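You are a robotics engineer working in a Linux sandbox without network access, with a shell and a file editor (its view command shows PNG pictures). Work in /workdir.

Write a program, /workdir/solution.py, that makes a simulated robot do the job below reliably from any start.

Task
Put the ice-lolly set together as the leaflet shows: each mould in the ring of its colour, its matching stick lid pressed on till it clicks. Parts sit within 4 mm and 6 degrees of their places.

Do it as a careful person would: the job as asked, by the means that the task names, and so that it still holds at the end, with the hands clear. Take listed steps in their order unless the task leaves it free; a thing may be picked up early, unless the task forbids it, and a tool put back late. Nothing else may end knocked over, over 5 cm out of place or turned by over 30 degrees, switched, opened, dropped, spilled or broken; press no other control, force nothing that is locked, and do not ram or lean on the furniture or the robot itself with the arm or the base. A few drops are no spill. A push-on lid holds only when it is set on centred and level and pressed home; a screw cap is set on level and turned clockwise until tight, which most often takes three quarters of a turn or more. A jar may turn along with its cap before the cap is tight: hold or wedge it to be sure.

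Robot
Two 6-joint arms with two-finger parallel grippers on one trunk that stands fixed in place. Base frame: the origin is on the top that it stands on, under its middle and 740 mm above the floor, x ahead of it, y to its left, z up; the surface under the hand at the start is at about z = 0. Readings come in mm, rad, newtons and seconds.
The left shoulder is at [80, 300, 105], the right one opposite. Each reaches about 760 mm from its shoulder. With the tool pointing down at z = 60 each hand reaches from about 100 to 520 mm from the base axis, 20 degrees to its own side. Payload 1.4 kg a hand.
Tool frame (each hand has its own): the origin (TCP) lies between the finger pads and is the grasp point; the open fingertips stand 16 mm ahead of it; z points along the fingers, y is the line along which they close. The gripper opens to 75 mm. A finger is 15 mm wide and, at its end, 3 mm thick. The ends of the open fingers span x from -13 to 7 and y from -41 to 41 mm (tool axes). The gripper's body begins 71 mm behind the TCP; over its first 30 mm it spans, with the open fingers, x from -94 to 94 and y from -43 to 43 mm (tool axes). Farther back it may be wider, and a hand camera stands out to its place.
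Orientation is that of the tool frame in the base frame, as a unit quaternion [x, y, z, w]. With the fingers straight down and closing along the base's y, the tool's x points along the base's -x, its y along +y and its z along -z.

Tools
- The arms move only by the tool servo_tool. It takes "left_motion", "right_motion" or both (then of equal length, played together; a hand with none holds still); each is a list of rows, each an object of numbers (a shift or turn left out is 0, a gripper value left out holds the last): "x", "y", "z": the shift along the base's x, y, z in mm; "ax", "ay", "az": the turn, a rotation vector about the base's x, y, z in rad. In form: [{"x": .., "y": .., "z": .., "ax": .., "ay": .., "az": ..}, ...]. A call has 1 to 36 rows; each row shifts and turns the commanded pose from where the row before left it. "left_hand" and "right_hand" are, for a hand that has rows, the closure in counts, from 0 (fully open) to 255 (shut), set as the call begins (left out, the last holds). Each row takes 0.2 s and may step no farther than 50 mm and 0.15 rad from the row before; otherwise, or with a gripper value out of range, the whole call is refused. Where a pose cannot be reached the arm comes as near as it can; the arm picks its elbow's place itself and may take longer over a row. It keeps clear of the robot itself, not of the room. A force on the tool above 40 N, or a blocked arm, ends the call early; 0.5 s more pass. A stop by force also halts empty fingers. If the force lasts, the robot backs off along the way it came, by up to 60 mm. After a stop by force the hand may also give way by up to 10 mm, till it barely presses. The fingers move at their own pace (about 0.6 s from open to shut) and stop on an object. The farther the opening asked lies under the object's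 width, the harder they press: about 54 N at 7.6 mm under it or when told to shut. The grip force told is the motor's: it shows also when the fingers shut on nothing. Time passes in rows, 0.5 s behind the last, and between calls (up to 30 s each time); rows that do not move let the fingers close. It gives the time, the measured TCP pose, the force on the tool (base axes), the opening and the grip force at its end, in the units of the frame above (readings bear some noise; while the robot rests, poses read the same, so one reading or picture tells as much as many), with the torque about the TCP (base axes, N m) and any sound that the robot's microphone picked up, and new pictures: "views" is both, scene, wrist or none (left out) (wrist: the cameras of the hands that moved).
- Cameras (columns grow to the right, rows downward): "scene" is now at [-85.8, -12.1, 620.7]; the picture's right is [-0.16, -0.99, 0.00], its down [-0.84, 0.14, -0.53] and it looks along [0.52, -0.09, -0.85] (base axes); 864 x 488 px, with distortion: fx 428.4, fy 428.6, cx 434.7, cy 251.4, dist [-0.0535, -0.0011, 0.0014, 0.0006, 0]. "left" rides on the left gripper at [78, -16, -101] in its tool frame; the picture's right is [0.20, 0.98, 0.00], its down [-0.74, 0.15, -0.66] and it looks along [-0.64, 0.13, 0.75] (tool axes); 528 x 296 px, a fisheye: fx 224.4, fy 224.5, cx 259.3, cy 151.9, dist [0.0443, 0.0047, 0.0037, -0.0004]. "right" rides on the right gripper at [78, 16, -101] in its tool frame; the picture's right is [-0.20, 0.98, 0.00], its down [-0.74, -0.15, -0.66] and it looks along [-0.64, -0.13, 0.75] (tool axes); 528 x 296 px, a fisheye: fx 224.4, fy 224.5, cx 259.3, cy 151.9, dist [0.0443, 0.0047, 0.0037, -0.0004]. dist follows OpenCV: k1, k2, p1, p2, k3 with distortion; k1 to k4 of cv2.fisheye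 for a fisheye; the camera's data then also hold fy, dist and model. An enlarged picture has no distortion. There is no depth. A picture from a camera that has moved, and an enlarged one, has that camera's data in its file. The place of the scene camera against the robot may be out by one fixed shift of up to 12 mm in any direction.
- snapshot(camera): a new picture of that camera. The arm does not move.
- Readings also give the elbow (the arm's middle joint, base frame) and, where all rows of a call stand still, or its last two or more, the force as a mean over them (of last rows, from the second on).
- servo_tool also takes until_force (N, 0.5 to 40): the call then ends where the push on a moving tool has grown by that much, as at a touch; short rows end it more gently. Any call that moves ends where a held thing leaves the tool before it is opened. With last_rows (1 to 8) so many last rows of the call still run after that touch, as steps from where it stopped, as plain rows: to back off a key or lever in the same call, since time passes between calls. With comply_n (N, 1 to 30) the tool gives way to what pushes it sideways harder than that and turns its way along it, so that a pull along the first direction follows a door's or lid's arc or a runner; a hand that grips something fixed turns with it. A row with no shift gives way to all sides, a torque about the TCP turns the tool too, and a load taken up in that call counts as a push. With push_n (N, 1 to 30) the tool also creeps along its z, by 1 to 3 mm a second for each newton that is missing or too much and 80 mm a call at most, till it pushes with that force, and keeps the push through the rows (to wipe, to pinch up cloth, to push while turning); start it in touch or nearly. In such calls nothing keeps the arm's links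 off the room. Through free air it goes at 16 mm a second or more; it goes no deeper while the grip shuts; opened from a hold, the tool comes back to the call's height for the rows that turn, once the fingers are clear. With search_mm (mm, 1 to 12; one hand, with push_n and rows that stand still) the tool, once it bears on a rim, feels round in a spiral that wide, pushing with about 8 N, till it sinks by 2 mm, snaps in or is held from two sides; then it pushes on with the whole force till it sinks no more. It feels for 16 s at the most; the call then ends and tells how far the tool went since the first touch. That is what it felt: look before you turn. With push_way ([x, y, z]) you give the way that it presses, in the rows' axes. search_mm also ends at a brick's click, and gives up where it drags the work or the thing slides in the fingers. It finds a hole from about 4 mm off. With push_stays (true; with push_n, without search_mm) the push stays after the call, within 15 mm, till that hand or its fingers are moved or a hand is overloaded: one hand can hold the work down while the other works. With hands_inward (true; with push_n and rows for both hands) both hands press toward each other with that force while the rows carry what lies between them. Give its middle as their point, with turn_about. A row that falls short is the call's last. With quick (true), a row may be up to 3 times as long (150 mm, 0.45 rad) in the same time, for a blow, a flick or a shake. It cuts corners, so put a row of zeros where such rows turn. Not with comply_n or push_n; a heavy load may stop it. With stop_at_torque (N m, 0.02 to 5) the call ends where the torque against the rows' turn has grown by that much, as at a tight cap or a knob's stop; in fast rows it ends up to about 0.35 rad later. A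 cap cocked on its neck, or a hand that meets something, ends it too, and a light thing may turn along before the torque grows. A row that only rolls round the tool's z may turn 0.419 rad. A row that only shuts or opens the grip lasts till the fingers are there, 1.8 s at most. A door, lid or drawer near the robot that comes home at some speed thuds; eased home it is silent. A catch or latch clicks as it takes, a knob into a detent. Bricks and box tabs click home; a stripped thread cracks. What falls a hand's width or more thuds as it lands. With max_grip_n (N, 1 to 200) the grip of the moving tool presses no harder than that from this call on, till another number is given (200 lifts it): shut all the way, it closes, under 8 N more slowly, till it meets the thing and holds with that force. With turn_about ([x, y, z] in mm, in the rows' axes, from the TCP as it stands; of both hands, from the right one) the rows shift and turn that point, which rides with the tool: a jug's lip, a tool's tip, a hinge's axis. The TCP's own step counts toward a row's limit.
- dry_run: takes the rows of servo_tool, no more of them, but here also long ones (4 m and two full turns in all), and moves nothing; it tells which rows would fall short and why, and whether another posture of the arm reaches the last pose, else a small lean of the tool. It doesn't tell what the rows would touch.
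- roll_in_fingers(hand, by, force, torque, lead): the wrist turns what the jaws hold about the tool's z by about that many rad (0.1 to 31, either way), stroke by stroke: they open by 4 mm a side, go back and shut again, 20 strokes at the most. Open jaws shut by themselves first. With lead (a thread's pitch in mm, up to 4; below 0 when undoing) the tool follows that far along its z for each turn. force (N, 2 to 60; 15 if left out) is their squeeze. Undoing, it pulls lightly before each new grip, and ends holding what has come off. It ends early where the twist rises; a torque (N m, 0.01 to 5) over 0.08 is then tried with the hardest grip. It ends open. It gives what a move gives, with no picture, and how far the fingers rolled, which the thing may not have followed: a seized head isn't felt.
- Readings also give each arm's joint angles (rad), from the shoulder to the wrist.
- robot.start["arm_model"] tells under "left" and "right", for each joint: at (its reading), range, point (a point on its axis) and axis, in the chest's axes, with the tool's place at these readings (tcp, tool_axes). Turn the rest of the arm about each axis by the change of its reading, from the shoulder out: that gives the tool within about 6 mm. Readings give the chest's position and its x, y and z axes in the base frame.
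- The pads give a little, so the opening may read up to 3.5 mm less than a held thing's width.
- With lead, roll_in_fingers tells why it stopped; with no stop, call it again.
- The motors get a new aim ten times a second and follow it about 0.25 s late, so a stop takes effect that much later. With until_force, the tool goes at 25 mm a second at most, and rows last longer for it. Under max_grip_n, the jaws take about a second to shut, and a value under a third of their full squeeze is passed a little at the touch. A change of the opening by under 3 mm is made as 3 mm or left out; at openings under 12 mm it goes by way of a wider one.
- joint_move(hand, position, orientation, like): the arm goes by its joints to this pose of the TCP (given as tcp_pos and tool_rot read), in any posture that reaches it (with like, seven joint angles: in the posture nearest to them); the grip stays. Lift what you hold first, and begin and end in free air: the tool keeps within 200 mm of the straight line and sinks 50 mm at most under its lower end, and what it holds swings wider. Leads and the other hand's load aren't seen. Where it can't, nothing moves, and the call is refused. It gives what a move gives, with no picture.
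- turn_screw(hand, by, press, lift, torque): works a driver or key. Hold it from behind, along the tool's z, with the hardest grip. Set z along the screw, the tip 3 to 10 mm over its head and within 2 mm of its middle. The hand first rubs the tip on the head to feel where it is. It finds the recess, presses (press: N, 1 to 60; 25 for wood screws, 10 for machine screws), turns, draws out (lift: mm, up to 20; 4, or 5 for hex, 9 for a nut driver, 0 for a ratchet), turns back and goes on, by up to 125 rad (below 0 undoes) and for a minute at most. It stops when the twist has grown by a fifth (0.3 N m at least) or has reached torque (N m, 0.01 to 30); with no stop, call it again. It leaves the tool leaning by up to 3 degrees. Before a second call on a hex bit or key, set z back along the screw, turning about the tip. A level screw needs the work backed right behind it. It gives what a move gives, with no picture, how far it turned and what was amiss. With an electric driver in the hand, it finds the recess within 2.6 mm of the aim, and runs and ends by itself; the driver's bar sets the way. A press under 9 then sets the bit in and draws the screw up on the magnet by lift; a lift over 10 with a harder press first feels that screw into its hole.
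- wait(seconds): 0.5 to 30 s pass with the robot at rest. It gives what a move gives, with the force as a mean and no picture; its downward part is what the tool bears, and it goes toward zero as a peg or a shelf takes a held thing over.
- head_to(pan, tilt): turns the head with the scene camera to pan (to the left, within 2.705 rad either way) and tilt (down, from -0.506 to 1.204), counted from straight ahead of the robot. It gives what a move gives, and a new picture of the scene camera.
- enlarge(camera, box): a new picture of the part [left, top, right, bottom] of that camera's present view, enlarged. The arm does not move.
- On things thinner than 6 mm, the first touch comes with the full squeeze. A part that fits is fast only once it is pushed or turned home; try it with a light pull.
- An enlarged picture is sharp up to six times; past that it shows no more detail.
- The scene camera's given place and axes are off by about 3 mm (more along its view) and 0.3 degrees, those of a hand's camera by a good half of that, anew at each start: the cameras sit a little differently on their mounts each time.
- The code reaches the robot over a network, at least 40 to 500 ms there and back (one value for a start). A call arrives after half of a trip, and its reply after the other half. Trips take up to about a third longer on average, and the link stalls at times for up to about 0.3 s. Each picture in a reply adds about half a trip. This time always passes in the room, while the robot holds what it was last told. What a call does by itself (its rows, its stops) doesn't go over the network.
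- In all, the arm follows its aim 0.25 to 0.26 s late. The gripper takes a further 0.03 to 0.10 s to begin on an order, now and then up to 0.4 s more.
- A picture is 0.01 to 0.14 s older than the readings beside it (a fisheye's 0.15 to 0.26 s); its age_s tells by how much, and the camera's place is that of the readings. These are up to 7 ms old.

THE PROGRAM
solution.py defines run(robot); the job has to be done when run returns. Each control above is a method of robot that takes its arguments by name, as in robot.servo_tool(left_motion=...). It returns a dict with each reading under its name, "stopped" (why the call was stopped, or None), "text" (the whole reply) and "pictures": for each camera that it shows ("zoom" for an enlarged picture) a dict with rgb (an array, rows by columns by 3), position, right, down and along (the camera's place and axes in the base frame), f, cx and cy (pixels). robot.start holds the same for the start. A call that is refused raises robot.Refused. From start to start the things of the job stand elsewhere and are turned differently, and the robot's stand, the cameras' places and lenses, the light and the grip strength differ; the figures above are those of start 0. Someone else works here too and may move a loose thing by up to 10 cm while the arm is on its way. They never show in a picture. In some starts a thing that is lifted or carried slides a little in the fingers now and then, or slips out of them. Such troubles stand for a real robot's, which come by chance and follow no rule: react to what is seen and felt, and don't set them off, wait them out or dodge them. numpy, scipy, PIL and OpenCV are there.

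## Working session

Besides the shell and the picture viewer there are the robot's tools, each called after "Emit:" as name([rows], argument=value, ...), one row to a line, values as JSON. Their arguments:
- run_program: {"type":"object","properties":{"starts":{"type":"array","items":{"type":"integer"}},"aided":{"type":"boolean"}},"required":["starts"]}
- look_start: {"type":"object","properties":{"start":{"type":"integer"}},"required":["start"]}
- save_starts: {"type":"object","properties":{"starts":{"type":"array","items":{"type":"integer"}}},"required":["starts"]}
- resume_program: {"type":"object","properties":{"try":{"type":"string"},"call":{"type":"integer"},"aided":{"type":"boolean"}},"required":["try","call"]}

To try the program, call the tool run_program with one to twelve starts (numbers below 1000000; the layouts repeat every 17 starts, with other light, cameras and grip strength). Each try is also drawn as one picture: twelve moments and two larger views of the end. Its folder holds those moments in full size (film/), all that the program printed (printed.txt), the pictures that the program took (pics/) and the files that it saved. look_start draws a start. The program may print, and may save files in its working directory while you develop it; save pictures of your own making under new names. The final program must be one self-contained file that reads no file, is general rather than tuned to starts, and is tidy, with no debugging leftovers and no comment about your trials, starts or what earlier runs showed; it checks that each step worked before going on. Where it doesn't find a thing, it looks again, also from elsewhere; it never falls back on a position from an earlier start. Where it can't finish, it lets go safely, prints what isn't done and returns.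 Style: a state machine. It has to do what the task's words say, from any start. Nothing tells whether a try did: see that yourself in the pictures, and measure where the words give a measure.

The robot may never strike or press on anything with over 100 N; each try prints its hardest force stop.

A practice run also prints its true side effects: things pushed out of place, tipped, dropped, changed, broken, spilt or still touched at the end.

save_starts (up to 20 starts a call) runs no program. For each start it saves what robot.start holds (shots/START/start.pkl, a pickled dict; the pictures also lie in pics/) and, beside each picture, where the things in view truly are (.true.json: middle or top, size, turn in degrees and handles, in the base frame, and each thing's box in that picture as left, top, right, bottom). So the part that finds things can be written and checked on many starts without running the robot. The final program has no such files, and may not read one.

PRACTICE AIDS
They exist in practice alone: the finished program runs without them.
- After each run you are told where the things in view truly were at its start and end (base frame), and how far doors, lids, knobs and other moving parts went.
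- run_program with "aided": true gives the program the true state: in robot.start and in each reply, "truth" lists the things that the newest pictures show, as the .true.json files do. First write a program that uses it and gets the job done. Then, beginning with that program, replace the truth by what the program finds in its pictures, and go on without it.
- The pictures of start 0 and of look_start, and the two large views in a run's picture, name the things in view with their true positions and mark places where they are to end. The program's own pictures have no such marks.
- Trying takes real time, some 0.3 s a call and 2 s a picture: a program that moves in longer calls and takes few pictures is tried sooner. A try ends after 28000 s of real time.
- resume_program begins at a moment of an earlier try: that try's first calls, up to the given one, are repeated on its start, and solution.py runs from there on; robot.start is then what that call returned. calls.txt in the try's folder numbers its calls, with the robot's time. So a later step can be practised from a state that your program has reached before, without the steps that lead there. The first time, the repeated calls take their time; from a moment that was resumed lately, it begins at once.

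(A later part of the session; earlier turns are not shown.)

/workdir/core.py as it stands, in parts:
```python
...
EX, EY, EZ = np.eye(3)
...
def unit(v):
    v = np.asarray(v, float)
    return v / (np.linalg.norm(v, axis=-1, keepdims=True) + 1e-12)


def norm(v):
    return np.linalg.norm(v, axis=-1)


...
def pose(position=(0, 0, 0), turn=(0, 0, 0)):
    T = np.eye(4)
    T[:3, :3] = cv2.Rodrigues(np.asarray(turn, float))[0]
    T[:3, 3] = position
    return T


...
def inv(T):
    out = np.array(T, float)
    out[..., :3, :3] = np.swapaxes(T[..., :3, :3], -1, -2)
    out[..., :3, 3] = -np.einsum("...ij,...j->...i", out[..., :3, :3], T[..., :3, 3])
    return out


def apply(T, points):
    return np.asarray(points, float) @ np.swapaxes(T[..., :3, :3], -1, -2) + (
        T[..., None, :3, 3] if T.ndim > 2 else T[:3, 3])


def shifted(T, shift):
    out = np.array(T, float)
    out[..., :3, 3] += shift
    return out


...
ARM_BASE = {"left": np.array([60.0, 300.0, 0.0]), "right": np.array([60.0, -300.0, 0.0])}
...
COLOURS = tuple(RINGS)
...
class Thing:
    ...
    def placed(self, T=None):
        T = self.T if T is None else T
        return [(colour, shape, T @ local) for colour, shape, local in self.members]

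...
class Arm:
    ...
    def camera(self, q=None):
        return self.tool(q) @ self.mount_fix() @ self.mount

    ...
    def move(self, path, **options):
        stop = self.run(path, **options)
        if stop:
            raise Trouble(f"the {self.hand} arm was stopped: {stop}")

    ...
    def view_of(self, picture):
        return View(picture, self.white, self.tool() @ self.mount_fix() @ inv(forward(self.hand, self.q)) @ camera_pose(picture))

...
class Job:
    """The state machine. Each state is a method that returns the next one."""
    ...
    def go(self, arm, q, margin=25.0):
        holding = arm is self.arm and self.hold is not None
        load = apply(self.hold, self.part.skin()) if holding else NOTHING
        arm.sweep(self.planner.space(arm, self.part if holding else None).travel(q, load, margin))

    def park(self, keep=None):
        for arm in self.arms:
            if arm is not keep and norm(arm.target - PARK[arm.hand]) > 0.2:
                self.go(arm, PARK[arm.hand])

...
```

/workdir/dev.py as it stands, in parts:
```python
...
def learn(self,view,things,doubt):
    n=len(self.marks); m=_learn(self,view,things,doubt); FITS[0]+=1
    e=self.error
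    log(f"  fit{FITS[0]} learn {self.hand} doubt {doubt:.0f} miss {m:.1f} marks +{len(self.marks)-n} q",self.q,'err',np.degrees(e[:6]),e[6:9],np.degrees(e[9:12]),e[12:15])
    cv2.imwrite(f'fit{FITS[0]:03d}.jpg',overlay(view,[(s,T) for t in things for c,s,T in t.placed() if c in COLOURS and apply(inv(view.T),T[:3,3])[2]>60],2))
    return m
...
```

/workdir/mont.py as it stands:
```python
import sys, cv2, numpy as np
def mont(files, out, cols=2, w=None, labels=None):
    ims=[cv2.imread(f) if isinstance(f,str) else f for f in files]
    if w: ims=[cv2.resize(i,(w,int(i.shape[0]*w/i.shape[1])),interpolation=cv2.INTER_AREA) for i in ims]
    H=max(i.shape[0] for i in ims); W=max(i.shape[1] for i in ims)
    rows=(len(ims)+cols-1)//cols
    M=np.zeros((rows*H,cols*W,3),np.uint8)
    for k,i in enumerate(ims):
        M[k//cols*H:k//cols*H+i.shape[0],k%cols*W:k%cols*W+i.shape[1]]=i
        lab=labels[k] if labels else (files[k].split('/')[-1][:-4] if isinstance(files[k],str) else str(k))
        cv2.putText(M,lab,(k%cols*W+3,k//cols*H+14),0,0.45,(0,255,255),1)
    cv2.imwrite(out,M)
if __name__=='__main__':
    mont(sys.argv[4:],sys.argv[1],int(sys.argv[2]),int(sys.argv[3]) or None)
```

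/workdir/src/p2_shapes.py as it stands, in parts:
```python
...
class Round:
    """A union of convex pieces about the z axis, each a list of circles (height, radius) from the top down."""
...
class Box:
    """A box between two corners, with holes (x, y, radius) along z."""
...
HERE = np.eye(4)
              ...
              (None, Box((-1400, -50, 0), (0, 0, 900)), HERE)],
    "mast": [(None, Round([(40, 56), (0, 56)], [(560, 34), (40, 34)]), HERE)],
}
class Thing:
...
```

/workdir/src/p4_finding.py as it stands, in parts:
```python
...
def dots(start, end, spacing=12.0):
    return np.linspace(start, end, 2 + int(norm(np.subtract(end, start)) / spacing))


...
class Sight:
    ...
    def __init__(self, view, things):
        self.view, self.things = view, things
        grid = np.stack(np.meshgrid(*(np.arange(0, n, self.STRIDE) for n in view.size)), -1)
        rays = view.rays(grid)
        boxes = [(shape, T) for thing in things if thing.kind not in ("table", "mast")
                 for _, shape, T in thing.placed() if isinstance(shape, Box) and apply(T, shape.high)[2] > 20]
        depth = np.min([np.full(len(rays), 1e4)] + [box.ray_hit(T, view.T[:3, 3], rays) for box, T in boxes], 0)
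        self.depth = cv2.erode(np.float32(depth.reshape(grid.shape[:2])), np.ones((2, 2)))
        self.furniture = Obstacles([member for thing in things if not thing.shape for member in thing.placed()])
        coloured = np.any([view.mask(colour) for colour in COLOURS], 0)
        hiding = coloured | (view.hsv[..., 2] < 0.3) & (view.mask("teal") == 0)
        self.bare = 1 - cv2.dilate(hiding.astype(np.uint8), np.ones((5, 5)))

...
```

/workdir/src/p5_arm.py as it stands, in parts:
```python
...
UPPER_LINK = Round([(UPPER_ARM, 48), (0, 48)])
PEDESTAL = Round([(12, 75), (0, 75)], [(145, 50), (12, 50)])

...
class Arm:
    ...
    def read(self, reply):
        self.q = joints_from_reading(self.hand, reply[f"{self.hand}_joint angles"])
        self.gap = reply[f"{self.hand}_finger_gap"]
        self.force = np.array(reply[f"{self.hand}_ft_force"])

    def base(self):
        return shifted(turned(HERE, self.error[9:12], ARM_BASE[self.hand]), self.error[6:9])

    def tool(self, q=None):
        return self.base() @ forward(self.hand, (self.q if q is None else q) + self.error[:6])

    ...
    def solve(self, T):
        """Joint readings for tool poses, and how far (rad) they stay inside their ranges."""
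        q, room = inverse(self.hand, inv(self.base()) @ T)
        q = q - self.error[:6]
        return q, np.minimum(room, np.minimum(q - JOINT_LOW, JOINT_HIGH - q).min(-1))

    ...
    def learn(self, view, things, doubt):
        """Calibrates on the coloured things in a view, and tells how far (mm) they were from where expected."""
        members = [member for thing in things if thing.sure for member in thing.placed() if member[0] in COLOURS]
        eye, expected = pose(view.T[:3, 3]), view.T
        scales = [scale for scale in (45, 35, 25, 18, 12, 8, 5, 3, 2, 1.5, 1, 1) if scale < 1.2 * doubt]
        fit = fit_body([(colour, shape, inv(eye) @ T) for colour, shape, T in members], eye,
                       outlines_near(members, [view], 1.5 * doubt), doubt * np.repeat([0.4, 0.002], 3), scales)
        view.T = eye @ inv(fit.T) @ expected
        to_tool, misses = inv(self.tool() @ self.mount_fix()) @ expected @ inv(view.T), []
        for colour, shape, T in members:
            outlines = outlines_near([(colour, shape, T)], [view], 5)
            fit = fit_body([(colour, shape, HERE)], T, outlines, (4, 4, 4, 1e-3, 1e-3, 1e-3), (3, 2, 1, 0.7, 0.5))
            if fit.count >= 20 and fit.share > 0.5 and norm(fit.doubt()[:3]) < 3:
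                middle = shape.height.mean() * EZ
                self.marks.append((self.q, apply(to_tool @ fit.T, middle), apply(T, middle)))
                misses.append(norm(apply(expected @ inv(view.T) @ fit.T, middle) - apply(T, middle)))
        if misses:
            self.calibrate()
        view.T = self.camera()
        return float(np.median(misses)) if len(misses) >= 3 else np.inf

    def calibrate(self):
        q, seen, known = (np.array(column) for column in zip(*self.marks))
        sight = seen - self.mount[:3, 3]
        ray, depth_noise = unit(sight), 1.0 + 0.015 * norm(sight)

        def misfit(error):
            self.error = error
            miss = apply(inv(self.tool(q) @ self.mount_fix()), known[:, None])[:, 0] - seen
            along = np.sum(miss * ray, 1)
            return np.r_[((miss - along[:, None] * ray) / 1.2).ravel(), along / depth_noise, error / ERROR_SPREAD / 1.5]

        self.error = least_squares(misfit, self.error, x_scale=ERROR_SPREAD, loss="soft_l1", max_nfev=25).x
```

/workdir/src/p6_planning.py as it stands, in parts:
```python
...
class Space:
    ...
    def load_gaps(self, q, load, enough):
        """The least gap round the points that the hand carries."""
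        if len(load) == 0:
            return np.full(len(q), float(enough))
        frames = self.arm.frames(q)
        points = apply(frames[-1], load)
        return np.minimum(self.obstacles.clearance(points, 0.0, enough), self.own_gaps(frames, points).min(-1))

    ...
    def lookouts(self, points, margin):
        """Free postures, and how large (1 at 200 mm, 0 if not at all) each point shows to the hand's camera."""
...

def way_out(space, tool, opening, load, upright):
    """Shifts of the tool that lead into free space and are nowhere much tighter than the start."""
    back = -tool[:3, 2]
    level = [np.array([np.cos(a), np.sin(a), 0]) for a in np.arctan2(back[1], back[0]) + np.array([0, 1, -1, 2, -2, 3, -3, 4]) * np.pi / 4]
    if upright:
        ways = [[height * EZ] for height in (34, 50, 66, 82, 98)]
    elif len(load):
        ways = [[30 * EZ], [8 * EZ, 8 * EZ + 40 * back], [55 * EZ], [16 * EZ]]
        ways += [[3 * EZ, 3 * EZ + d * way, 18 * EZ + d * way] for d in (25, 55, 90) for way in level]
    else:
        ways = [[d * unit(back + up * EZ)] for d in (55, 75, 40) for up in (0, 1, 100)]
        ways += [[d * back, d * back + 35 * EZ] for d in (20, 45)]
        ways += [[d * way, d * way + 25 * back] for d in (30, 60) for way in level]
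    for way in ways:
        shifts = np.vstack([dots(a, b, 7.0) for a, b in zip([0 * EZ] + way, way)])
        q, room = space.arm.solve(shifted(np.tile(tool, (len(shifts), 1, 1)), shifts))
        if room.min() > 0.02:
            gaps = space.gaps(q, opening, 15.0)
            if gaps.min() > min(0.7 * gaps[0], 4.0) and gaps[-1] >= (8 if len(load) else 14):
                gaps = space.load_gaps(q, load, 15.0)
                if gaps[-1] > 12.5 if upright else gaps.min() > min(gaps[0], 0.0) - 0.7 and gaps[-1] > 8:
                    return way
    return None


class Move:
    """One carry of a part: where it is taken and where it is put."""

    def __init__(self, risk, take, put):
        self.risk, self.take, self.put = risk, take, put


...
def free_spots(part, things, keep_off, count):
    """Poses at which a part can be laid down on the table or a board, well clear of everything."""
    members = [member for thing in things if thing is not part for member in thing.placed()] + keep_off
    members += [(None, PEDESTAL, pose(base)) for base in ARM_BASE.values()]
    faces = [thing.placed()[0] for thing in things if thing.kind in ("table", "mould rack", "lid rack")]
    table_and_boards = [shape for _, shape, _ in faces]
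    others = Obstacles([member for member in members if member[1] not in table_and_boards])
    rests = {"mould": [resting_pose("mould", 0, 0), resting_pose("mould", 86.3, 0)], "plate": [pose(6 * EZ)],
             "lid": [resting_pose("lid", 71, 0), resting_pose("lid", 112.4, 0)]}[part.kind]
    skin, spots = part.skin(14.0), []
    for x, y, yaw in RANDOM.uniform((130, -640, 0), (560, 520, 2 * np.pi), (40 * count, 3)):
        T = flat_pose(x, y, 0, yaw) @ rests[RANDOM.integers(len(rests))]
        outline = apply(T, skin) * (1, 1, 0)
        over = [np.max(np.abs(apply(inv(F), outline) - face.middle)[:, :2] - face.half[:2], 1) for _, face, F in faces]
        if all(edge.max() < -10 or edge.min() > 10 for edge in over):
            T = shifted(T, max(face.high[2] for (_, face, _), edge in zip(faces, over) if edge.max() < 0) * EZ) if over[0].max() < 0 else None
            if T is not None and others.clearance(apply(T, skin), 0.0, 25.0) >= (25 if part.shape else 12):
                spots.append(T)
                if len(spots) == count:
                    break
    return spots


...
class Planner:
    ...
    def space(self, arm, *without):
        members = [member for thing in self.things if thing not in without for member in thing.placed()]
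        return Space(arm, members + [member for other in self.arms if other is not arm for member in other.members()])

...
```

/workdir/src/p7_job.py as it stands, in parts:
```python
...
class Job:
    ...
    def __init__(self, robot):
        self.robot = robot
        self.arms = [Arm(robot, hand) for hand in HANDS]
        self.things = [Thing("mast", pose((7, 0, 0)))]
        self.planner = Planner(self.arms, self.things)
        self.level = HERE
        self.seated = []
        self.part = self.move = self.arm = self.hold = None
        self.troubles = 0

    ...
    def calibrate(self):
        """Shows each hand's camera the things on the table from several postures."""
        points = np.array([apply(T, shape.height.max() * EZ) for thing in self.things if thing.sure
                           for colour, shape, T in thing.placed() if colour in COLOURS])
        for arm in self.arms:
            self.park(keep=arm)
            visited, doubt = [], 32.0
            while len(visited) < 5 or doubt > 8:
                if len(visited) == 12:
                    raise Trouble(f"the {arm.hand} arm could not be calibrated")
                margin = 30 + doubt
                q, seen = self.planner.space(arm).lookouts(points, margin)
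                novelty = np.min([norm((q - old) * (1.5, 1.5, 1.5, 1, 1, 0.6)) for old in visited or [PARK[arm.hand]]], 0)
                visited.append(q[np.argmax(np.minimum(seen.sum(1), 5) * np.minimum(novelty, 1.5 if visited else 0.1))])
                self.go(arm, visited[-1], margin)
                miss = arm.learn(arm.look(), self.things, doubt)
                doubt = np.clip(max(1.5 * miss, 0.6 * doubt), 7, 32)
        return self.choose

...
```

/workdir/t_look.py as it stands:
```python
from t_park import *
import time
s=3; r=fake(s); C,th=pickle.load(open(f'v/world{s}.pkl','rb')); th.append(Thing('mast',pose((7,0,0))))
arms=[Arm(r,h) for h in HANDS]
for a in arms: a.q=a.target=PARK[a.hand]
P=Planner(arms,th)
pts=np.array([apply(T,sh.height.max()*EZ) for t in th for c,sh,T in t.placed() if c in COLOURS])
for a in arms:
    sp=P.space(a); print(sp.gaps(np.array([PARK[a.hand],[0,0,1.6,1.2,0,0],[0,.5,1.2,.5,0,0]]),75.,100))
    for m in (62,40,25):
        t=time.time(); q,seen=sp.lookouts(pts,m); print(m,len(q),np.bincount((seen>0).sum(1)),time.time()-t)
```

Emit:
run_program(starts=[3], aided=true)

```text
start 3: the program ran to its end; ended at 114 s after 37 calls; force stops 0; side effects: none; picture: runs/010_start3/film.png
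truly, at the start (base frame, mm): steel lolly stand middle [351.0, -1.0, 34.0], turned 169.0 degrees; white rack plate middle [204.0, -303.0, 25.0], turned -90.0 degrees; green lolly mould middle [451.0, 339.0, 51.0], turned -43.0 degrees; purple lolly mould middle [456.0, 230.0, 51.0], turned 78.0 degrees; orange lolly mould middle [419.0, 161.0, 51.0], turned -140.0 degrees; yellow lolly mould middle [189.0, 376.0, 51.0], turned 124.0 degrees; red lolly mould middle [175.0, 234.0, 51.0], turned -69.0 degrees; blue lolly mould middle [280.0, 195.0, 51.0], turned -90.0 degrees; blue stick lid middle [445.0, -156.0, 24.0], turned 114.0 degrees; yellow stick lid middle [573.0, -418.0, 24.0], turned -109.0 degrees; red stick lid middle [404.0, -399.0, 56.0], turned -100.0 degrees; orange stick lid middle [357.0, -229.0, 56.0], turned -100.0 degrees; green stick lid middle [343.0, -308.0, 56.0], turned -100.0 degrees; purple stick lid middle [330.0, -386.0, 56.0], turned -100.0 degrees; right mould board middle [297.0, -300.0, 32.0], turned -100.0 degrees; left mould board middle [325.0, 275.0, 22.0], turned -90.0 degrees
truly, at the end (base frame, mm): steel lolly stand middle [351.0, -1.0, 34.0], turned 169.0 degrees; white rack plate middle [204.0, -303.0, 25.0], turned -90.0 degrees; green lolly mould middle [451.0, 339.0, 51.0], turned -43.0 degrees; purple lolly mould middle [456.0, 230.0, 51.0], turned 78.0 degrees; orange lolly mould middle [419.0, 161.0, 51.0], turned -140.0 degrees; yellow lolly mould middle [189.0, 376.0, 51.0], turned 124.0 degrees; red lolly mould middle [175.0, 234.0, 51.0], turned -69.0 degrees; blue lolly mould middle [280.0, 195.0, 51.0], turned -90.0 degrees; blue stick lid middle [445.0, -156.0, 24.0], turned 114.0 degrees; yellow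 stick lid middle [573.0, -418.0, 24.0], turned -109.0 degrees; red stick lid middle [404.0, -399.0, 56.0], turned -100.0 degrees; orange stick lid middle [357.0, -229.0, 56.0], turned -100.0 degrees; green stick lid middle [343.0, -308.0, 56.0], turned -100.0 degrees; purple stick lid middle [330.0, -386.0, 56.0], turned -100.0 degrees; right mould board middle [297.0, -300.0, 32.0], turned -100.0 degrees
choose: no way to take [('plate', None)]
calls 37 seated 0 troubles 1 real 68s cpu 15s
```

```bash
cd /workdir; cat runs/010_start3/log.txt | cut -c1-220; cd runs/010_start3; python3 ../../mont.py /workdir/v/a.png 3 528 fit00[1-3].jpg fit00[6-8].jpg
```

```text
> begin  call 0
   #1 t7.5 l 34 rows {} off [ 0.5  2.  -2.4] 0.6deg F [-0.4, -0.7, 0.6] gap 74.9  
   #2 t15.1 r 34 rows {} off [ 2.6  1.1 -1.3] 0.6deg F [-0.8, -0.7, 1.5] gap 74.9  
> calibrate  call 12
   #13 t35.5 l 29 rows {} off [ 2.8 -0.7  2.3] 1.0deg F [-0.2, 1.6, -1.1] gap 74.9  
  fit1 learn left doubt 32 miss 19.2 marks +3 q [-1.   0.3  1.7  0.3  0.3  0.6] err [ 0.6 -1.3  1.1  1.5  1.7 -2.2] [-1.2  3.6  1.1] [-0.  0.  0.] [ 0.  -0.1 -0.2]
   #15 t43.8 l 35 rows {} off [-0.4 -1.3  0.5] 1.4deg F [-1.3, 1.6, -0.4] gap 74.9  
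  fit2 learn left doubt 29 miss 6.1 marks +8 q [-0.7  0.8  1.1  0.8  0.9 -1.8] err [ 0.1 -0.6  1.1 -0.3  1.9 -2.5] [ 1.  13.2 -1. ] [-0.   0.1  0. ] [-0.5 -0.3 -0.4]
   #17 t47.3 l 11 rows {} off [-1.2  1.7 -2.4] 0.9deg F [1.2, -0.2, -0.5] gap 74.9  
  fit3 learn left doubt 17 miss 1.8 marks +7 q [-1.   0.3  1.8  0.3  0.4 -1.8] err [-0.2 -1.1  0.8  0.1  1.6 -3.1] [ 3.5 15.  -6.4] [-0.  0. -0.] [-0.4 -0.6 -0.1]
   #19 t55.8 l 36 rows {} off [ 2.  -0.4  0.4] 0.8deg F [-1.3, 1.4, -1.6] gap 74.9  
   #20 t56.7 l 1 rows {} off [ 2.1 -0.5  0.5] 0.8deg F [-1.7, 2.1, -1.5] gap 74.9  
  fit4 learn left doubt 10 miss 5.2 marks +3 q [-0.9  0.6  0.9  1.3  0.7  1.5] err [-0.  -1.2  1.1 -0.3  1.9 -3.1] [ 2.5 14.  -6.6] [ 0. -0. -0.] [-0.4 -0.6 -0.3]
   #22 t61.5 l 18 rows {} off [-2.   0.4  0.3] 1.0deg F [0.9, -1.2, 0.9] gap 74.9  
  fit5 learn left doubt 8 miss 4.6 marks +7 q [-1.3  0.7  1.2  0.7 -0.3  0.1] err [ 0.2  0.3  0.8 -1.   2.6 -3.2] [ 2.  17.7  0.5] [ 0.  -0.6  0. ] [-0.3 -0.9  0.8]
   #24 t69.5 l 34 rows {} off [ 0.5  0.8 -0.2] 0.8deg F [1.1, -1.1, 0.0] gap 74.9  
   #25 t76.0 r 29 rows {} off [1.9 1.4 1. ] 0.9deg F [0.8, 0.2, 0.2] gap 74.9  
  fit6 learn right doubt 32 miss 23.6 marks +8 q [ 0.4 -0.6  2.1  1.2  0.6  1.8] err [-1.   1.2  0.8  0.9 -2.6  3.2] [-1.   4.3  0.3] [-0.  0. -0.] [ 0.2 -0.  -0.1]
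   #27 t85.0 r 36 rows {} off [1.3 0.2 0.5] 1.6deg F [0.8, 1.1, 0.7] gap 74.9  
   #28 t87.1 r 7 rows {} off [1.9 0.5 0.7] 1.0deg F [0.1, -0.2, 0.3] gap 74.9  
  fit7 learn right doubt 32 miss 2.3 marks +9 q [ 0.3 -0.6  2.   1.3  0.3 -1.3] err [-0.7  1.7  0.6  1.2 -2.6  4. ] [0.2 2.3 1.6] [-0.  0. -0.] [ 0.1 -0.3 -0.1]
   #30 t95.6 r 36 rows {} off [2.  1.9 0.1] 1.6deg F [-0.2, 0.0, -0.9] gap 74.9  
   #31 t97.1 r 4 rows {} off [2.2 0.9 1. ] 1.0deg F [1.0, -0.1, 0.0] gap 74.9  
  fit8 learn right doubt 19 miss 8.9 marks +6 q [-0.4 -0.4  1.9  1.2 -0.1  1.1] err [-0.8 -0.4  1.3  2.6 -2.7  4. ] [9.3 5.2 1.4] [-0.1  0.  -0. ] [ 0.2 -0.6  0.2]
   #33 t105.6 r 36 rows {} off [ 0.7  3.3 -1.5] 1.9deg F [0.8, 0.2, 0.6] gap 74.9  
   #34 t108.1 r 9 rows {} off [ 0.5  0.2 -0.2] 1.2deg F [0.5, -0.7, 0.7] gap 74.9  
  fit9 learn right doubt 13 miss 3.6 marks +8 q [ 1.1 -0.   2.   1.4  0.8 -0.8] err [-0.6 -0.2 -0.2  3.7 -2.7  4.3] [ 8.9  4.2 -4.4] [-0.2  0.1 -0. ] [-0.5 -0.6  0.3]
   #36 t114.1 r 24 rows {} off [-1.8  1.5 -1.2] 0.9deg F [-0.7, 0.5, -1.6] gap 74.9  
  fit10 learn right doubt 8 miss 4.0 marks +5 q [-0.5 -0.3  1.9  1.2 -0.4 -1.3] err [-0.6 -0.3  0.   3.5 -2.6  4.3] [ 8.6  4.8 -3.7] [-0.1  0.1 -0. ] [-0.5 -0.5  0. ]
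> choose  call 37
!! choose Trouble("no way to take [('plate', None)]")
```

View /workdir/v/a.png

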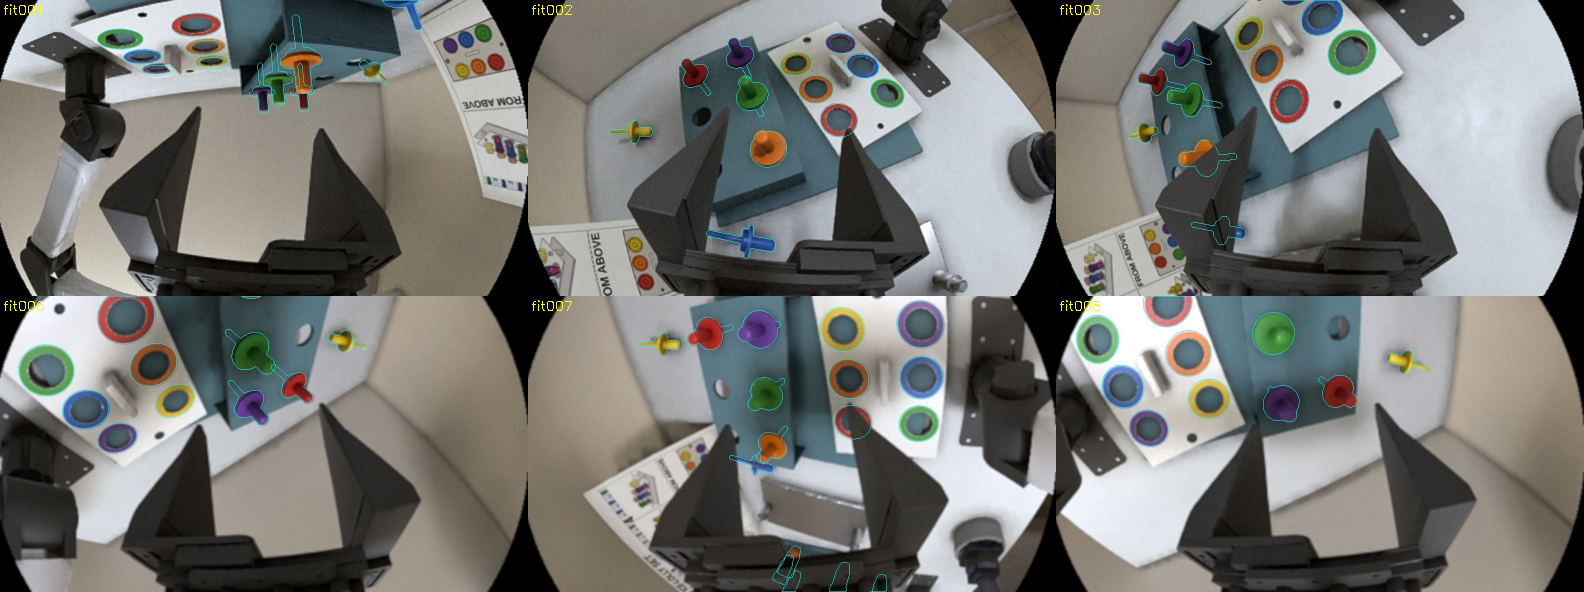

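```bash
cd /workdir && python3 - <<'E'
p='src/p6_planning.py'; s=open(p).read()
old=s[s.index('def way_out('):s.index('class Move:')]
new='''def way_out(space, tool, opening, load, upright):
    """Shifts of the tool that lead into free space and are nowhere much tighter than the start."""
    back = -tool[:3, 2]
    turns = np.arctan2(back[1], back[0]) + np.array([0, 1, -1, 2, -2, 3, -3, 4]) * np.pi / 4
    level = np.c_[np.cos(turns), np.sin(turns), 0 * turns]
    if upright:
        ways = [[height * EZ] for height in (34, 50, 66, 82, 98)]
    elif len(load):
        ways = [[30 * EZ], [8 * EZ, 8 * EZ + 40 * back], [55 * EZ], [16 * EZ]]
        ways += [[3 * EZ, 3 * EZ + d * way, 18 * EZ + d * way] for d in (25, 55, 90) for way in level]
    else:
        ways = [[d * unit(back + up * EZ)] for d in (55, 75, 40) for up in (0, 1, 100)]
        ways += [[d * back, d * back + 35 * EZ] for d in (20, 45)]
        ways += [[d * way, d * way + 25 * back] for d in (30, 60) for way in level]
    for way in ways:
        shifts = np.vstack([dots(a, b, 7.0) for a, b in zip([0 * EZ] + way, way)])
        q, room = space.arm.solve(shifted(np.tile(tool, (len(shifts), 1, 1)), shifts))
        if room.min() > 0.02:
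            gaps = space.gaps(q, opening, 15.0)
            if gaps.min() > min(0.7 * gaps[0], 4.0) and gaps[-1] >= (8 if len(load) else 14):
                gaps = space.load_gaps(q, load, 15.0)
                may_be_in_hole = upright and way[-1][2] < 60 and np.ptp(load, axis=0).max() < 150
                if (upright or gaps.min() > min(gaps[0], 0.0) - 0.7) and gaps[-1] > (12.5 if may_be_in_hole else 6):
                    return way
    return None


'''
s=s.replace(old,new)
s=s.replace('''    members += [(None, PEDESTAL, pose(base)) for base in ARM_BASE.values()]
''','')
open(p,'w').write(s)
p='src/p5_arm.py'; s=open(p).read()
s=s.replace("PEDESTAL = Round([(12, 75), (0, 75)], [(145, 50), (12, 50)])","PEDESTAL = Round([(70, 40), (0, 40)], [(140, 55), (70, 55)])")
s=s.replace("1.0 + 0.015 * norm(sight)","1.0 + 0.025 * norm(sight)")
s=s.replace('''                misses.append(norm(apply(expected @ inv(view.T) @ fit.T, middle) - apply(T, middle)))''','''                ray = unit(apply(expected @ inv(view.T) @ fit.T, middle) - expected[:3, 3])
                misses.append(norm(np.cross(ray, apply(T, middle) - expected[:3, 3])))''')
open(p,'w').write(s)
p='src/p2_shapes.py'; s=open(p).read()
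s=s.replace('''    "mast": [(None, Round([(40, 56), (0, 56)], [(560, 34), (40, 34)]), HERE)],''','''    "robot": [(None, Round([(40, 56), (0, 56)], [(560, 34), (40, 34)]), pose((7, 0, 0)))]
    + [(None, Box((-36, -100, 0), (36, 100, 10)), pose(base)) for base in ARM_BASE.values()],''')
open(p,'w').write(s)
p='src/p4_finding.py'; s=open(p).read()
s=s.replace('("table", "mast")','("table", "robot")')
open(p,'w').write(s)
p='src/p7_job.py'; s=open(p).read()
s=s.replace('Thing("mast", pose((7, 0, 0)))','Thing("robot", HERE)')
s=s.replace("self.planner.space(arm).lookouts(points, margin)","self.planner.space(arm).lookouts(points[np.argsort(norm(points - arm.base()[:3, 3] - ARM_BASE[arm.hand] - 300 * EX))[:6 if arm.hand == 'left' else 12]], margin)")
open(p,'w').write(s)
E
sed -i "s/Thing('mast',pose((7,0,0)))/Thing('robot',HERE)/" t_plan.py t_look.py; ./build.sh
```

```text
(no output)
```

Emit:
run_program(starts=[3], aided=true)

```text
start 3: the program ran to its end; ended at 124 s after 45 calls; force stops 0; side effects: lo plate is still touched; picture: runs/011_start3/film.png
truly, at the start (base frame, mm): steel lolly stand middle [351.0, -1.0, 34.0], turned 169.0 degrees; white rack plate middle [204.0, -303.0, 25.0], turned -90.0 degrees; green lolly mould middle [451.0, 339.0, 51.0], turned -43.0 degrees; purple lolly mould middle [456.0, 230.0, 51.0], turned 78.0 degrees; orange lolly mould middle [419.0, 161.0, 51.0], turned -140.0 degrees; yellow lolly mould middle [189.0, 376.0, 51.0], turned 124.0 degrees; red lolly mould middle [175.0, 234.0, 51.0], turned -69.0 degrees; blue lolly mould middle [280.0, 195.0, 51.0], turned -90.0 degrees; blue stick lid middle [445.0, -156.0, 24.0], turned 114.0 degrees; yellow stick lid middle [573.0, -418.0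, 24.0], turned -109.0 degrees; red stick lid middle [404.0, -399.0, 56.0], turned -100.0 degrees; orange stick lid middle [357.0, -229.0, 56.0], turned -100.0 degrees; green stick lid middle [343.0, -308.0, 56.0], turned -100.0 degrees; purple stick lid middle [330.0, -386.0, 56.0], turned -100.0 degrees; right mould board middle [297.0, -300.0, 32.0], turned -100.0 degrees; left mould board middle [325.0, 275.0, 22.0], turned -90.0 degrees
truly, at the end (base frame, mm): steel lolly stand middle [351.0, -1.0, 34.0], turned 169.0 degrees; white rack plate middle [204.0, -304.0, 57.0], turned -90.0 degrees; green lolly mould middle [451.0, 339.0, 51.0], turned -43.0 degrees; purple lolly mould middle [456.0, 230.0, 51.0], turned 78.0 degrees; orange lolly mould middle [419.0, 161.0, 51.0], turned -140.0 degrees; yellow lolly mould middle [189.0, 376.0, 51.0], turned 124.0 degrees; red lolly mould middle [175.0, 234.0, 51.0], turned -69.0 degrees; blue lolly mould middle [280.0, 195.0, 51.0], turned -90.0 degrees; blue stick lid middle [445.0, -156.0, 24.0], turned 114.0 degrees; yellow stick lid middle [573.0, -418.0, 24.0], turned -109.0 degrees; red stick lid middle [404.0, -399.0, 56.0], turned -100.0 degrees; orange stick lid middle [357.0, -229.0, 56.0], turned -100.0 degrees; green stick lid middle [343.0, -308.0, 56.0], turned -100.0 degrees; purple stick lid middle [330.0, -386.0, 56.0], turned -100.0 degrees; right mould board middle [297.0, -300.0, 32.0], turned -100.0 degrees
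carry: the right arm finds no free way
calls 45 seated 0 troubles 1 real 74s cpu 15s
```

```bash
cd /workdir && grep -v "^   #.*rows {}" runs/011_start3/log.txt | cut -c1-250; tail -8 runs/011_start3/log.txt | cut -c1-200; cd runs/011_start3; python3 ../../mont.py /workdir/v/a.png 3 528 fit011.jpg fit012.jpg fit013.jpg
```

```text
> begin  call 0
> calibrate  call 12
  fit1 learn left doubt 32 miss 7.7 marks +5 q [ 0.  -0.2  1.9  1.3  0.3  1.5] err [ 2.9 -0.8  0.4  0.   2.7 -0.4] [-2.1  4.4 -1. ] [-0.1 -0.   0. ] [ 0.2 -0.1 -0. ]
  fit2 learn left doubt 19 miss 4.7 marks +4 q [-0.9 -0.1  1.8  1.4 -0.5  1.2] err [ 1.8 -0.5  0.5 -1.   2.8 -1.6] [-5.7 10.3 -0.6] [ 0.  -0.1  0. ] [-0.5 -0.3 -0.1]
  fit3 learn left doubt 12 miss 3.3 marks +4 q [-0.8 -0.4  1.9  1.4 -0.7 -1. ] err [ 1.4 -0.1  0.4 -1.1  2.9 -2. ] [-5.  12.3  0.1] [ 0.1 -0.1  0. ] [ 0.4 -0.9 -0.1]
  fit4 learn left doubt 7 miss 2.0 marks +4 q [ 0.1 -0.7  2.2  1.1  0.  -1.4] err [ 1.1 -0.3  0.6 -1.2  2.8 -2.2] [-3.9 13.2 -0.5] [ 0.  -0.1  0. ] [ 0.1 -0.5 -1.3]
  fit5 learn left doubt 7 miss 1.6 marks +3 q [-0.4  0.5  1.   1.4 -0.2  0.1] err [ 0.7 -0.1 -0.  -0.7  2.8 -2.6] [-3.8 15.5 -2.1] [ 0.1 -0.1  0. ] [ 0.3 -0.6 -0.8]
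  fit6 learn right doubt 32 miss 22.6 marks +8 q [ 0.4 -0.6  2.1  1.2  0.6  1.8] err [-1.2  1.2  0.7  0.8 -2.7  3.1] [-0.7  3.6  0.3] [ 0.  0. -0.] [ 0.1 -0.  -0.1]
  fit7 learn right doubt 32 miss 2.1 marks +8 q [ 0.3 -0.6  2.   1.3  0.3 -1.3] err [-0.7  1.6  0.6  1.2 -2.6  4.1] [0.6 2.1 1.3] [-0.  0. -0.] [-0.3  0.  -0. ]
  fit8 learn right doubt 19 miss 7.3 marks +6 q [-0.4 -0.4  1.9  1.2 -0.1  1.1] err [-0.5 -0.5  1.4  2.6 -2.6  4.2] [9.8 4.7 1.6] [-0.1  0.  -0. ] [-0.2 -0.3  0.2]
  fit9 learn right doubt 12 miss 2.8 marks +8 q [ 1.1 -0.   2.   1.4  0.8 -0.8] err [-0.4 -0.3  0.2  3.4 -2.6  4.5] [ 9.1  3.8 -2.8] [-0.2  0.1 -0. ] [-0.9 -0.4  0.4]
  fit10 learn right doubt 7 miss 1.0 marks +5 q [-0.5 -0.3  1.9  1.2 -0.4 -1.3] err [-0.5 -0.1  0.1  3.4 -2.6  4.3] [ 8.8  4.6 -3. ] [-0.1  0.1 -0. ] [-0.6 -0.4  0.5]
> choose  call 36
  plan plate right risk 0.3 w8.0 lean 23 at [ 0.  0. 20.] to [349.4   8.1  54. ] tilt 0 ways [array([ -0.1, -21. ,  50.8])] [array([ 0.,  0., 34.])] [array([ 0.,  0., 34.])] [array([-20.6,   4.1,  50.8])] cpu 0.0
> reach plate call 36
   #37 t113.0 r 4 rows {'max_grip_n': 200, 'right_hand': 180} off [-0.8 -0.3 -0.4] 0.7deg F [-1.0, 1.3, 0.1] gap 21.7  
  fit11 learn right doubt 7 miss 4.0 marks +9 q [-0.3 -0.5  2.3  1.4 -0.3 -2. ] err [-1.1 -0.9  0.2  3.9 -2.7  3.7] [14.1  6.4 -9.1] [ 0.   0.1 -0. ] [-0.6 -0.  -5.4]
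  fit12 reach plate moved [-0.5 -0.3  0.4] 0.9deg n=750 share=0.82 doubt [0.  0.  0.1] | vs truth [-4.4  9.9 -0.1] tilt 0.8/0
> grasp plate call 40
   #43 t121.8 r 4 rows {'max_grip_n': 200, 'right_hand': 255} off [0.3 1.8 0.1] 0.8deg F [-0.7, -1.0, -0.2] gap 9.5  
  fit13 measure_hold plate moved [-0.1 -0.8  1. ] 0.4deg n=723 share=0.82 doubt [0. 0. 0.] | vs truth [-3.1  9.7  0.2] tilt 0.2/0
> carry plate call 45
!! carry Trouble('the right arm finds no free way')
> grasp plate call 40
   #41 t119.0 r 7 rows {} off [-1.1  1.7  0.5] 0.9deg F [-0.6, -1.3, 0.5] gap 21.7  
   #42 t120.1 r 2 rows {} off [-0.   1.7  0.3] 0.8deg F [0.7, 0.2, -0.5] gap 21.7  
   #43 t121.8 r 4 rows {'max_grip_n': 200, 'right_hand': 255} off [0.3 1.8 0.1] 0.8deg F [-0.7, -1.0, -0.2] gap 9.5  
   #44 t123.7 r 5 rows {} off [ 0.4  1.  -2.2] 0.6deg F [0.5, -0.4, -1.2] gap 9.5  
  fit13 measure_hold plate moved [-0.1 -0.8  1. ] 0.4deg n=723 share=0.82 doubt [0. 0. 0.] | vs truth [-3.1  9.7  0.2] tilt 0.2/0
> carry plate call 45
!! carry Trouble('the right arm finds no free way')
```

View /workdir/v/a.png

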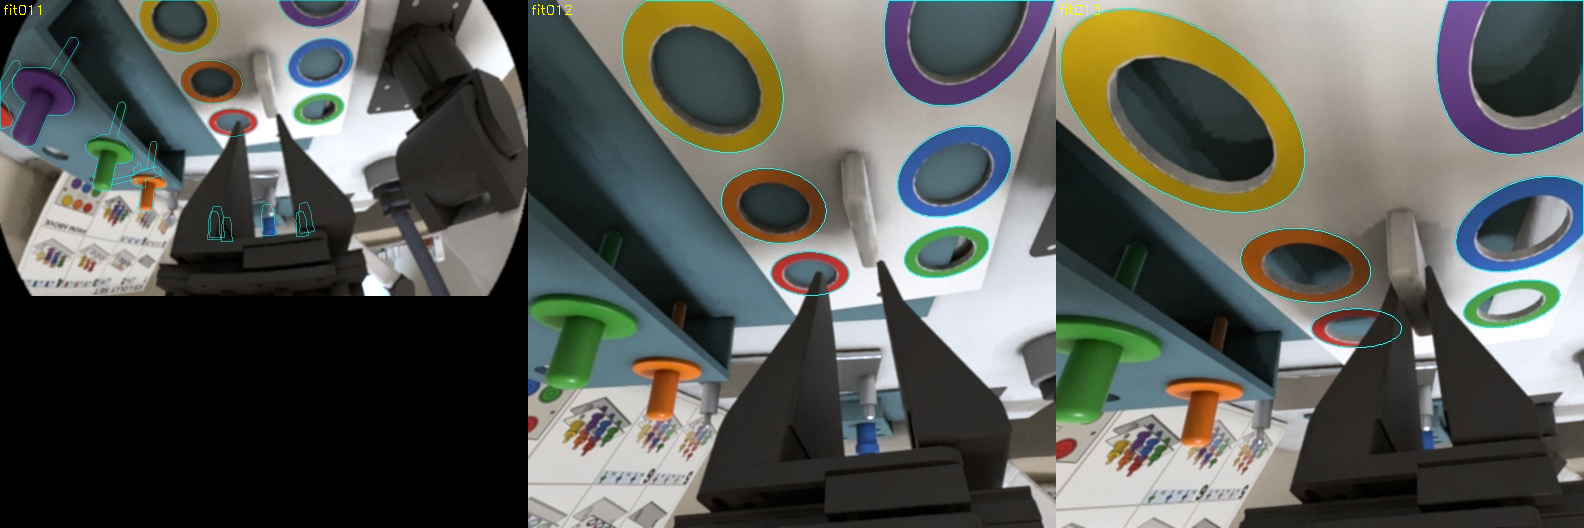

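```bash
cd /workdir && cat > solution.py <<'E'
import sys; sys.path.insert(0,'/workdir')
import dev
from dev import *
def collect(self):
    data=[]
    pts=np.array([apply(T,sh.height.max()*EZ) for t in self.things if t.sure for c,sh,T in t.placed() if c in COLOURS])
    for arm in self.arms:
        self.park(keep=arm); vis=[arm.target]
        for k in range(22):
            q,seen=self.planner.space(arm).lookouts(pts,35)
            nov=np.min([norm((q-o)*(1.5,1.5,1.5,1,1,.6)) for o in vis],0)
            vis.append(q[np.argmax(np.minimum((seen>0).sum(1),5)*nov)])
            prev=arm.target; self.go(arm,vis[-1],35); arm.move([arm.target]*2)
            p=self.robot.snapshot(camera=arm.hand)['pictures'][arm.hand]
            arm.learn(arm.view_of(p),self.things,12)
            data.append((arm.hand,arm.q,prev,p,arm.camera()))
    pickle.dump((data,[(t.kind,t.colour,t.T,t.sure) for t in self.things],{a.hand:(a.white,a.mount) for a in self.arms},self.level,self.robot.truth),open('data.pkl','wb'))
core.Job.choose=collect
def run(robot): dev.run(robot)
E
```

```text
(no output)
```

Emit:
run_program(starts=[3,14,15], aided=true)

```text
start 3: the program ran to its end; ended at 524 s after 184 calls; force stops 0; side effects: none; picture: runs/012_start3/film.png
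truly, at the start (base frame, mm): steel lolly stand middle [351.0, -1.0, 34.0], turned 169.0 degrees; white rack plate middle [204.0, -303.0, 25.0], turned -90.0 degrees; green lolly mould middle [451.0, 339.0, 51.0], turned -43.0 degrees; purple lolly mould middle [456.0, 230.0, 51.0], turned 78.0 degrees; orange lolly mould middle [419.0, 161.0, 51.0], turned -140.0 degrees; yellow lolly mould middle [189.0, 376.0, 51.0], turned 124.0 degrees; red lolly mould middle [175.0, 234.0, 51.0], turned -69.0 degrees; blue lolly mould middle [280.0, 195.0, 51.0], turned -90.0 degrees; blue stick lid middle [445.0, -156.0, 24.0], turned 114.0 degrees; yellow stick lid middle [573.0, -418.0, 24.0], turned -109.0 degrees; red stick lid middle [404.0, -399.0, 56.0], turned -100.0 degrees; orange stick lid middle [357.0, -229.0, 56.0], turned -100.0 degrees; green stick lid middle [343.0, -308.0, 56.0], turned -100.0 degrees; purple stick lid middle [330.0, -386.0, 56.0], turned -100.0 degrees; right mould board middle [297.0, -300.0, 32.0], turned -100.0 degrees; left mould board middle [325.0, 275.0, 22.0], turned -90.0 degrees
truly, at the end (base frame, mm): steel lolly stand middle [351.0, -1.0, 34.0], turned 169.0 degrees; white rack plate middle [204.0, -303.0, 25.0], turned -90.0 degrees; green lolly mould middle [451.0, 339.0, 51.0], turned -43.0 degrees; purple lolly mould middle [456.0, 230.0, 51.0], turned 78.0 degrees; orange lolly mould middle [419.0, 161.0, 51.0], turned -140.0 degrees; yellow lolly mould middle [189.0, 376.0, 51.0], turned 124.0 degrees; red lolly mould middle [175.0, 234.0, 51.0], turned -69.0 degrees; blue lolly mould middle [280.0, 195.0, 51.0], turned -90.0 degrees; blue stick lid middle [445.0, -156.0, 24.0], turned 114.0 degrees; yellow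 stick lid middle [573.0, -418.0, 24.0], turned -109.0 degrees; red stick lid middle [404.0, -399.0, 56.0], turned -100.0 degrees; orange stick lid middle [357.0, -229.0, 56.0], turned -100.0 degrees; green stick lid middle [343.0, -308.0, 56.0], turned -100.0 degrees; purple stick lid middle [330.0, -386.0, 56.0], turned -100.0 degrees; right mould board middle [297.0, -300.0, 32.0], turned -100.0 degrees
calls 184 seated 0 troubles 0 real 264s cpu 23s

start 14: the program ran to its end; ended at 463 s after 182 calls; force stops 0; side effects: none; picture: runs/012_start14/film.png
truly, at the start (base frame, mm): steel lolly stand middle [270.0, -52.0, 34.0], turned -87.0 degrees; white rack plate middle [222.0, -385.0, 25.0], turned 99.0 degrees; green lolly mould middle [469.0, 308.0, 51.0], turned -39.0 degrees; purple lolly mould middle [458.0, 386.0, 51.0], turned -33.0 degrees; orange lolly mould middle [476.0, 109.0, 43.0], turned -160.0 degrees; yellow lolly mould middle [217.0, 326.0, 51.0], turned -152.0 degrees; red lolly mould middle [218.0, 243.0, 51.0], turned -179.0 degrees; blue lolly mould middle [427.0, 241.0, 51.0], turned -12.0 degrees; blue stick lid middle [450.0, 40.0, 24.0], turned 53.0 degrees; yellow stick lid middle [476.0, -578.0, 24.0], turned 148.0 degrees; red stick lid middle [369.0, -540.0, 24.0], turned -107.0 degrees; orange stick lid middle [444.0, -160.0, 24.0], turned -161.0 degrees; green stick lid middle [372.0, -335.0, 56.0], turned -90.0 degrees; purple stick lid middle [372.0, -415.0, 56.0], turned -90.0 degrees; left mould board middle [325.0, 275.0, 22.0], turned -90.0 degrees; right mould board middle [325.0, -335.0, 32.0], turned -90.0 degrees
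truly, at the end (base frame, mm): steel lolly stand middle [270.0, -52.0, 34.0], turned -87.0 degrees; white rack plate middle [222.0, -385.0, 25.0], turned 99.0 degrees; green lolly mould middle [469.0, 308.0, 51.0], turned -39.0 degrees; purple lolly mould middle [458.0, 386.0, 51.0], turned -33.0 degrees; orange lolly mould middle [476.0, 109.0, 43.0], turned -160.0 degrees; yellow lolly mould middle [217.0, 326.0, 51.0], turned -152.0 degrees; red lolly mould middle [218.0, 243.0, 51.0], turned -179.0 degrees; blue lolly mould middle [427.0, 241.0, 51.0], turned -12.0 degrees; blue stick lid middle [450.0, 40.0, 24.0], turned 53.0 degrees; yellow stick lid middle [476.0, -578.0, 24.0], turned 148.0 degrees; red stick lid middle [369.0, -540.0, 24.0], turned -107.0 degrees; orange stick lid middle [444.0, -160.0, 24.0], turned -161.0 degrees; green stick lid middle [372.0, -335.0, 56.0], turned -90.0 degrees; purple stick lid middle [372.0, -415.0, 56.0], turned -90.0 degrees; left mould board middle [325.0, 275.0, 22.0], turned -90.0 degrees; leaflet middle [624.0, -21.0, 133.0], turned -90.0 degrees
calls 182 seated 0 troubles 0 real 242s cpu 21s

start 15: the program ran to its end; ended at 499 s after 189 calls; force stops 0; side effects: none; picture: runs/012_start15/film.png
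truly, at the start (base frame, mm): steel lolly stand middle [316.0, 36.0, 34.0], turned 0.0 degrees; white rack plate middle [295.0, -268.0, 25.0], turned -85.0 degrees; green lolly mould middle [476.0, 373.0, 51.0], turned 78.0 degrees; purple lolly mould middle [415.0, 325.0, 51.0], turned -90.0 degrees; orange lolly mould middle [385.0, 133.0, 24.0], turned 20.0 degrees; yellow lolly mould middle [270.0, 432.0, 51.0], turned 145.0 degrees; red lolly mould middle [248.0, 349.0, 51.0], turned 66.0 degrees; blue lolly mould middle [478.0, 264.0, 51.0], turned -86.0 degrees; blue stick lid middle [492.0, -16.0, 24.0], turned 119.0 degrees; yellow stick lid middle [492.0, -251.0, 56.0], turned -85.0 degrees; red stick lid middle [565.0, -367.0, 24.0], turned -6.0 degrees; orange stick lid middle [410.0, -178.0, 56.0], turned -85.0 degrees; green stick lid middle [417.0, -258.0, 56.0], turned -85.0 degrees; purple stick lid middle [424.0, -337.0, 56.0], turned -85.0 degrees; right mould board middle [370.0, -262.0, 32.0], turned -85.0 degrees; left mould board middle [375.0, 325.0, 22.0], turned -90.0 degrees
truly, at the end (base frame, mm): steel lolly stand middle [316.0, 36.0, 34.0], turned 0.0 degrees; white rack plate middle [295.0, -268.0, 25.0], turned -85.0 degrees; green lolly mould middle [476.0, 373.0, 51.0], turned 78.0 degrees; purple lolly mould middle [415.0, 325.0, 51.0], turned -90.0 degrees; orange lolly mould middle [385.0, 133.0, 24.0], turned 20.0 degrees; yellow lolly mould middle [270.0, 432.0, 51.0], turned 145.0 degrees; red lolly mould middle [248.0, 349.0, 51.0], turned 66.0 degrees; blue lolly mould middle [478.0, 264.0, 51.0], turned -86.0 degrees; blue stick lid middle [492.0, -16.0, 24.0], turned 119.0 degrees; yellow stick lid middle [492.0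, -251.0, 56.0], turned -85.0 degrees; red stick lid middle [565.0, -367.0, 24.0], turned -6.0 degrees; orange stick lid middle [410.0, -178.0, 56.0], turned -85.0 degrees; green stick lid middle [417.0, -258.0, 56.0], turned -85.0 degrees; purple stick lid middle [424.0, -337.0, 56.0], turned -85.0 degrees; right mould board middle [370.0, -262.0, 32.0], turned -85.0 degrees
calls 189 seated 0 troubles 0 real 257s cpu 23s
```

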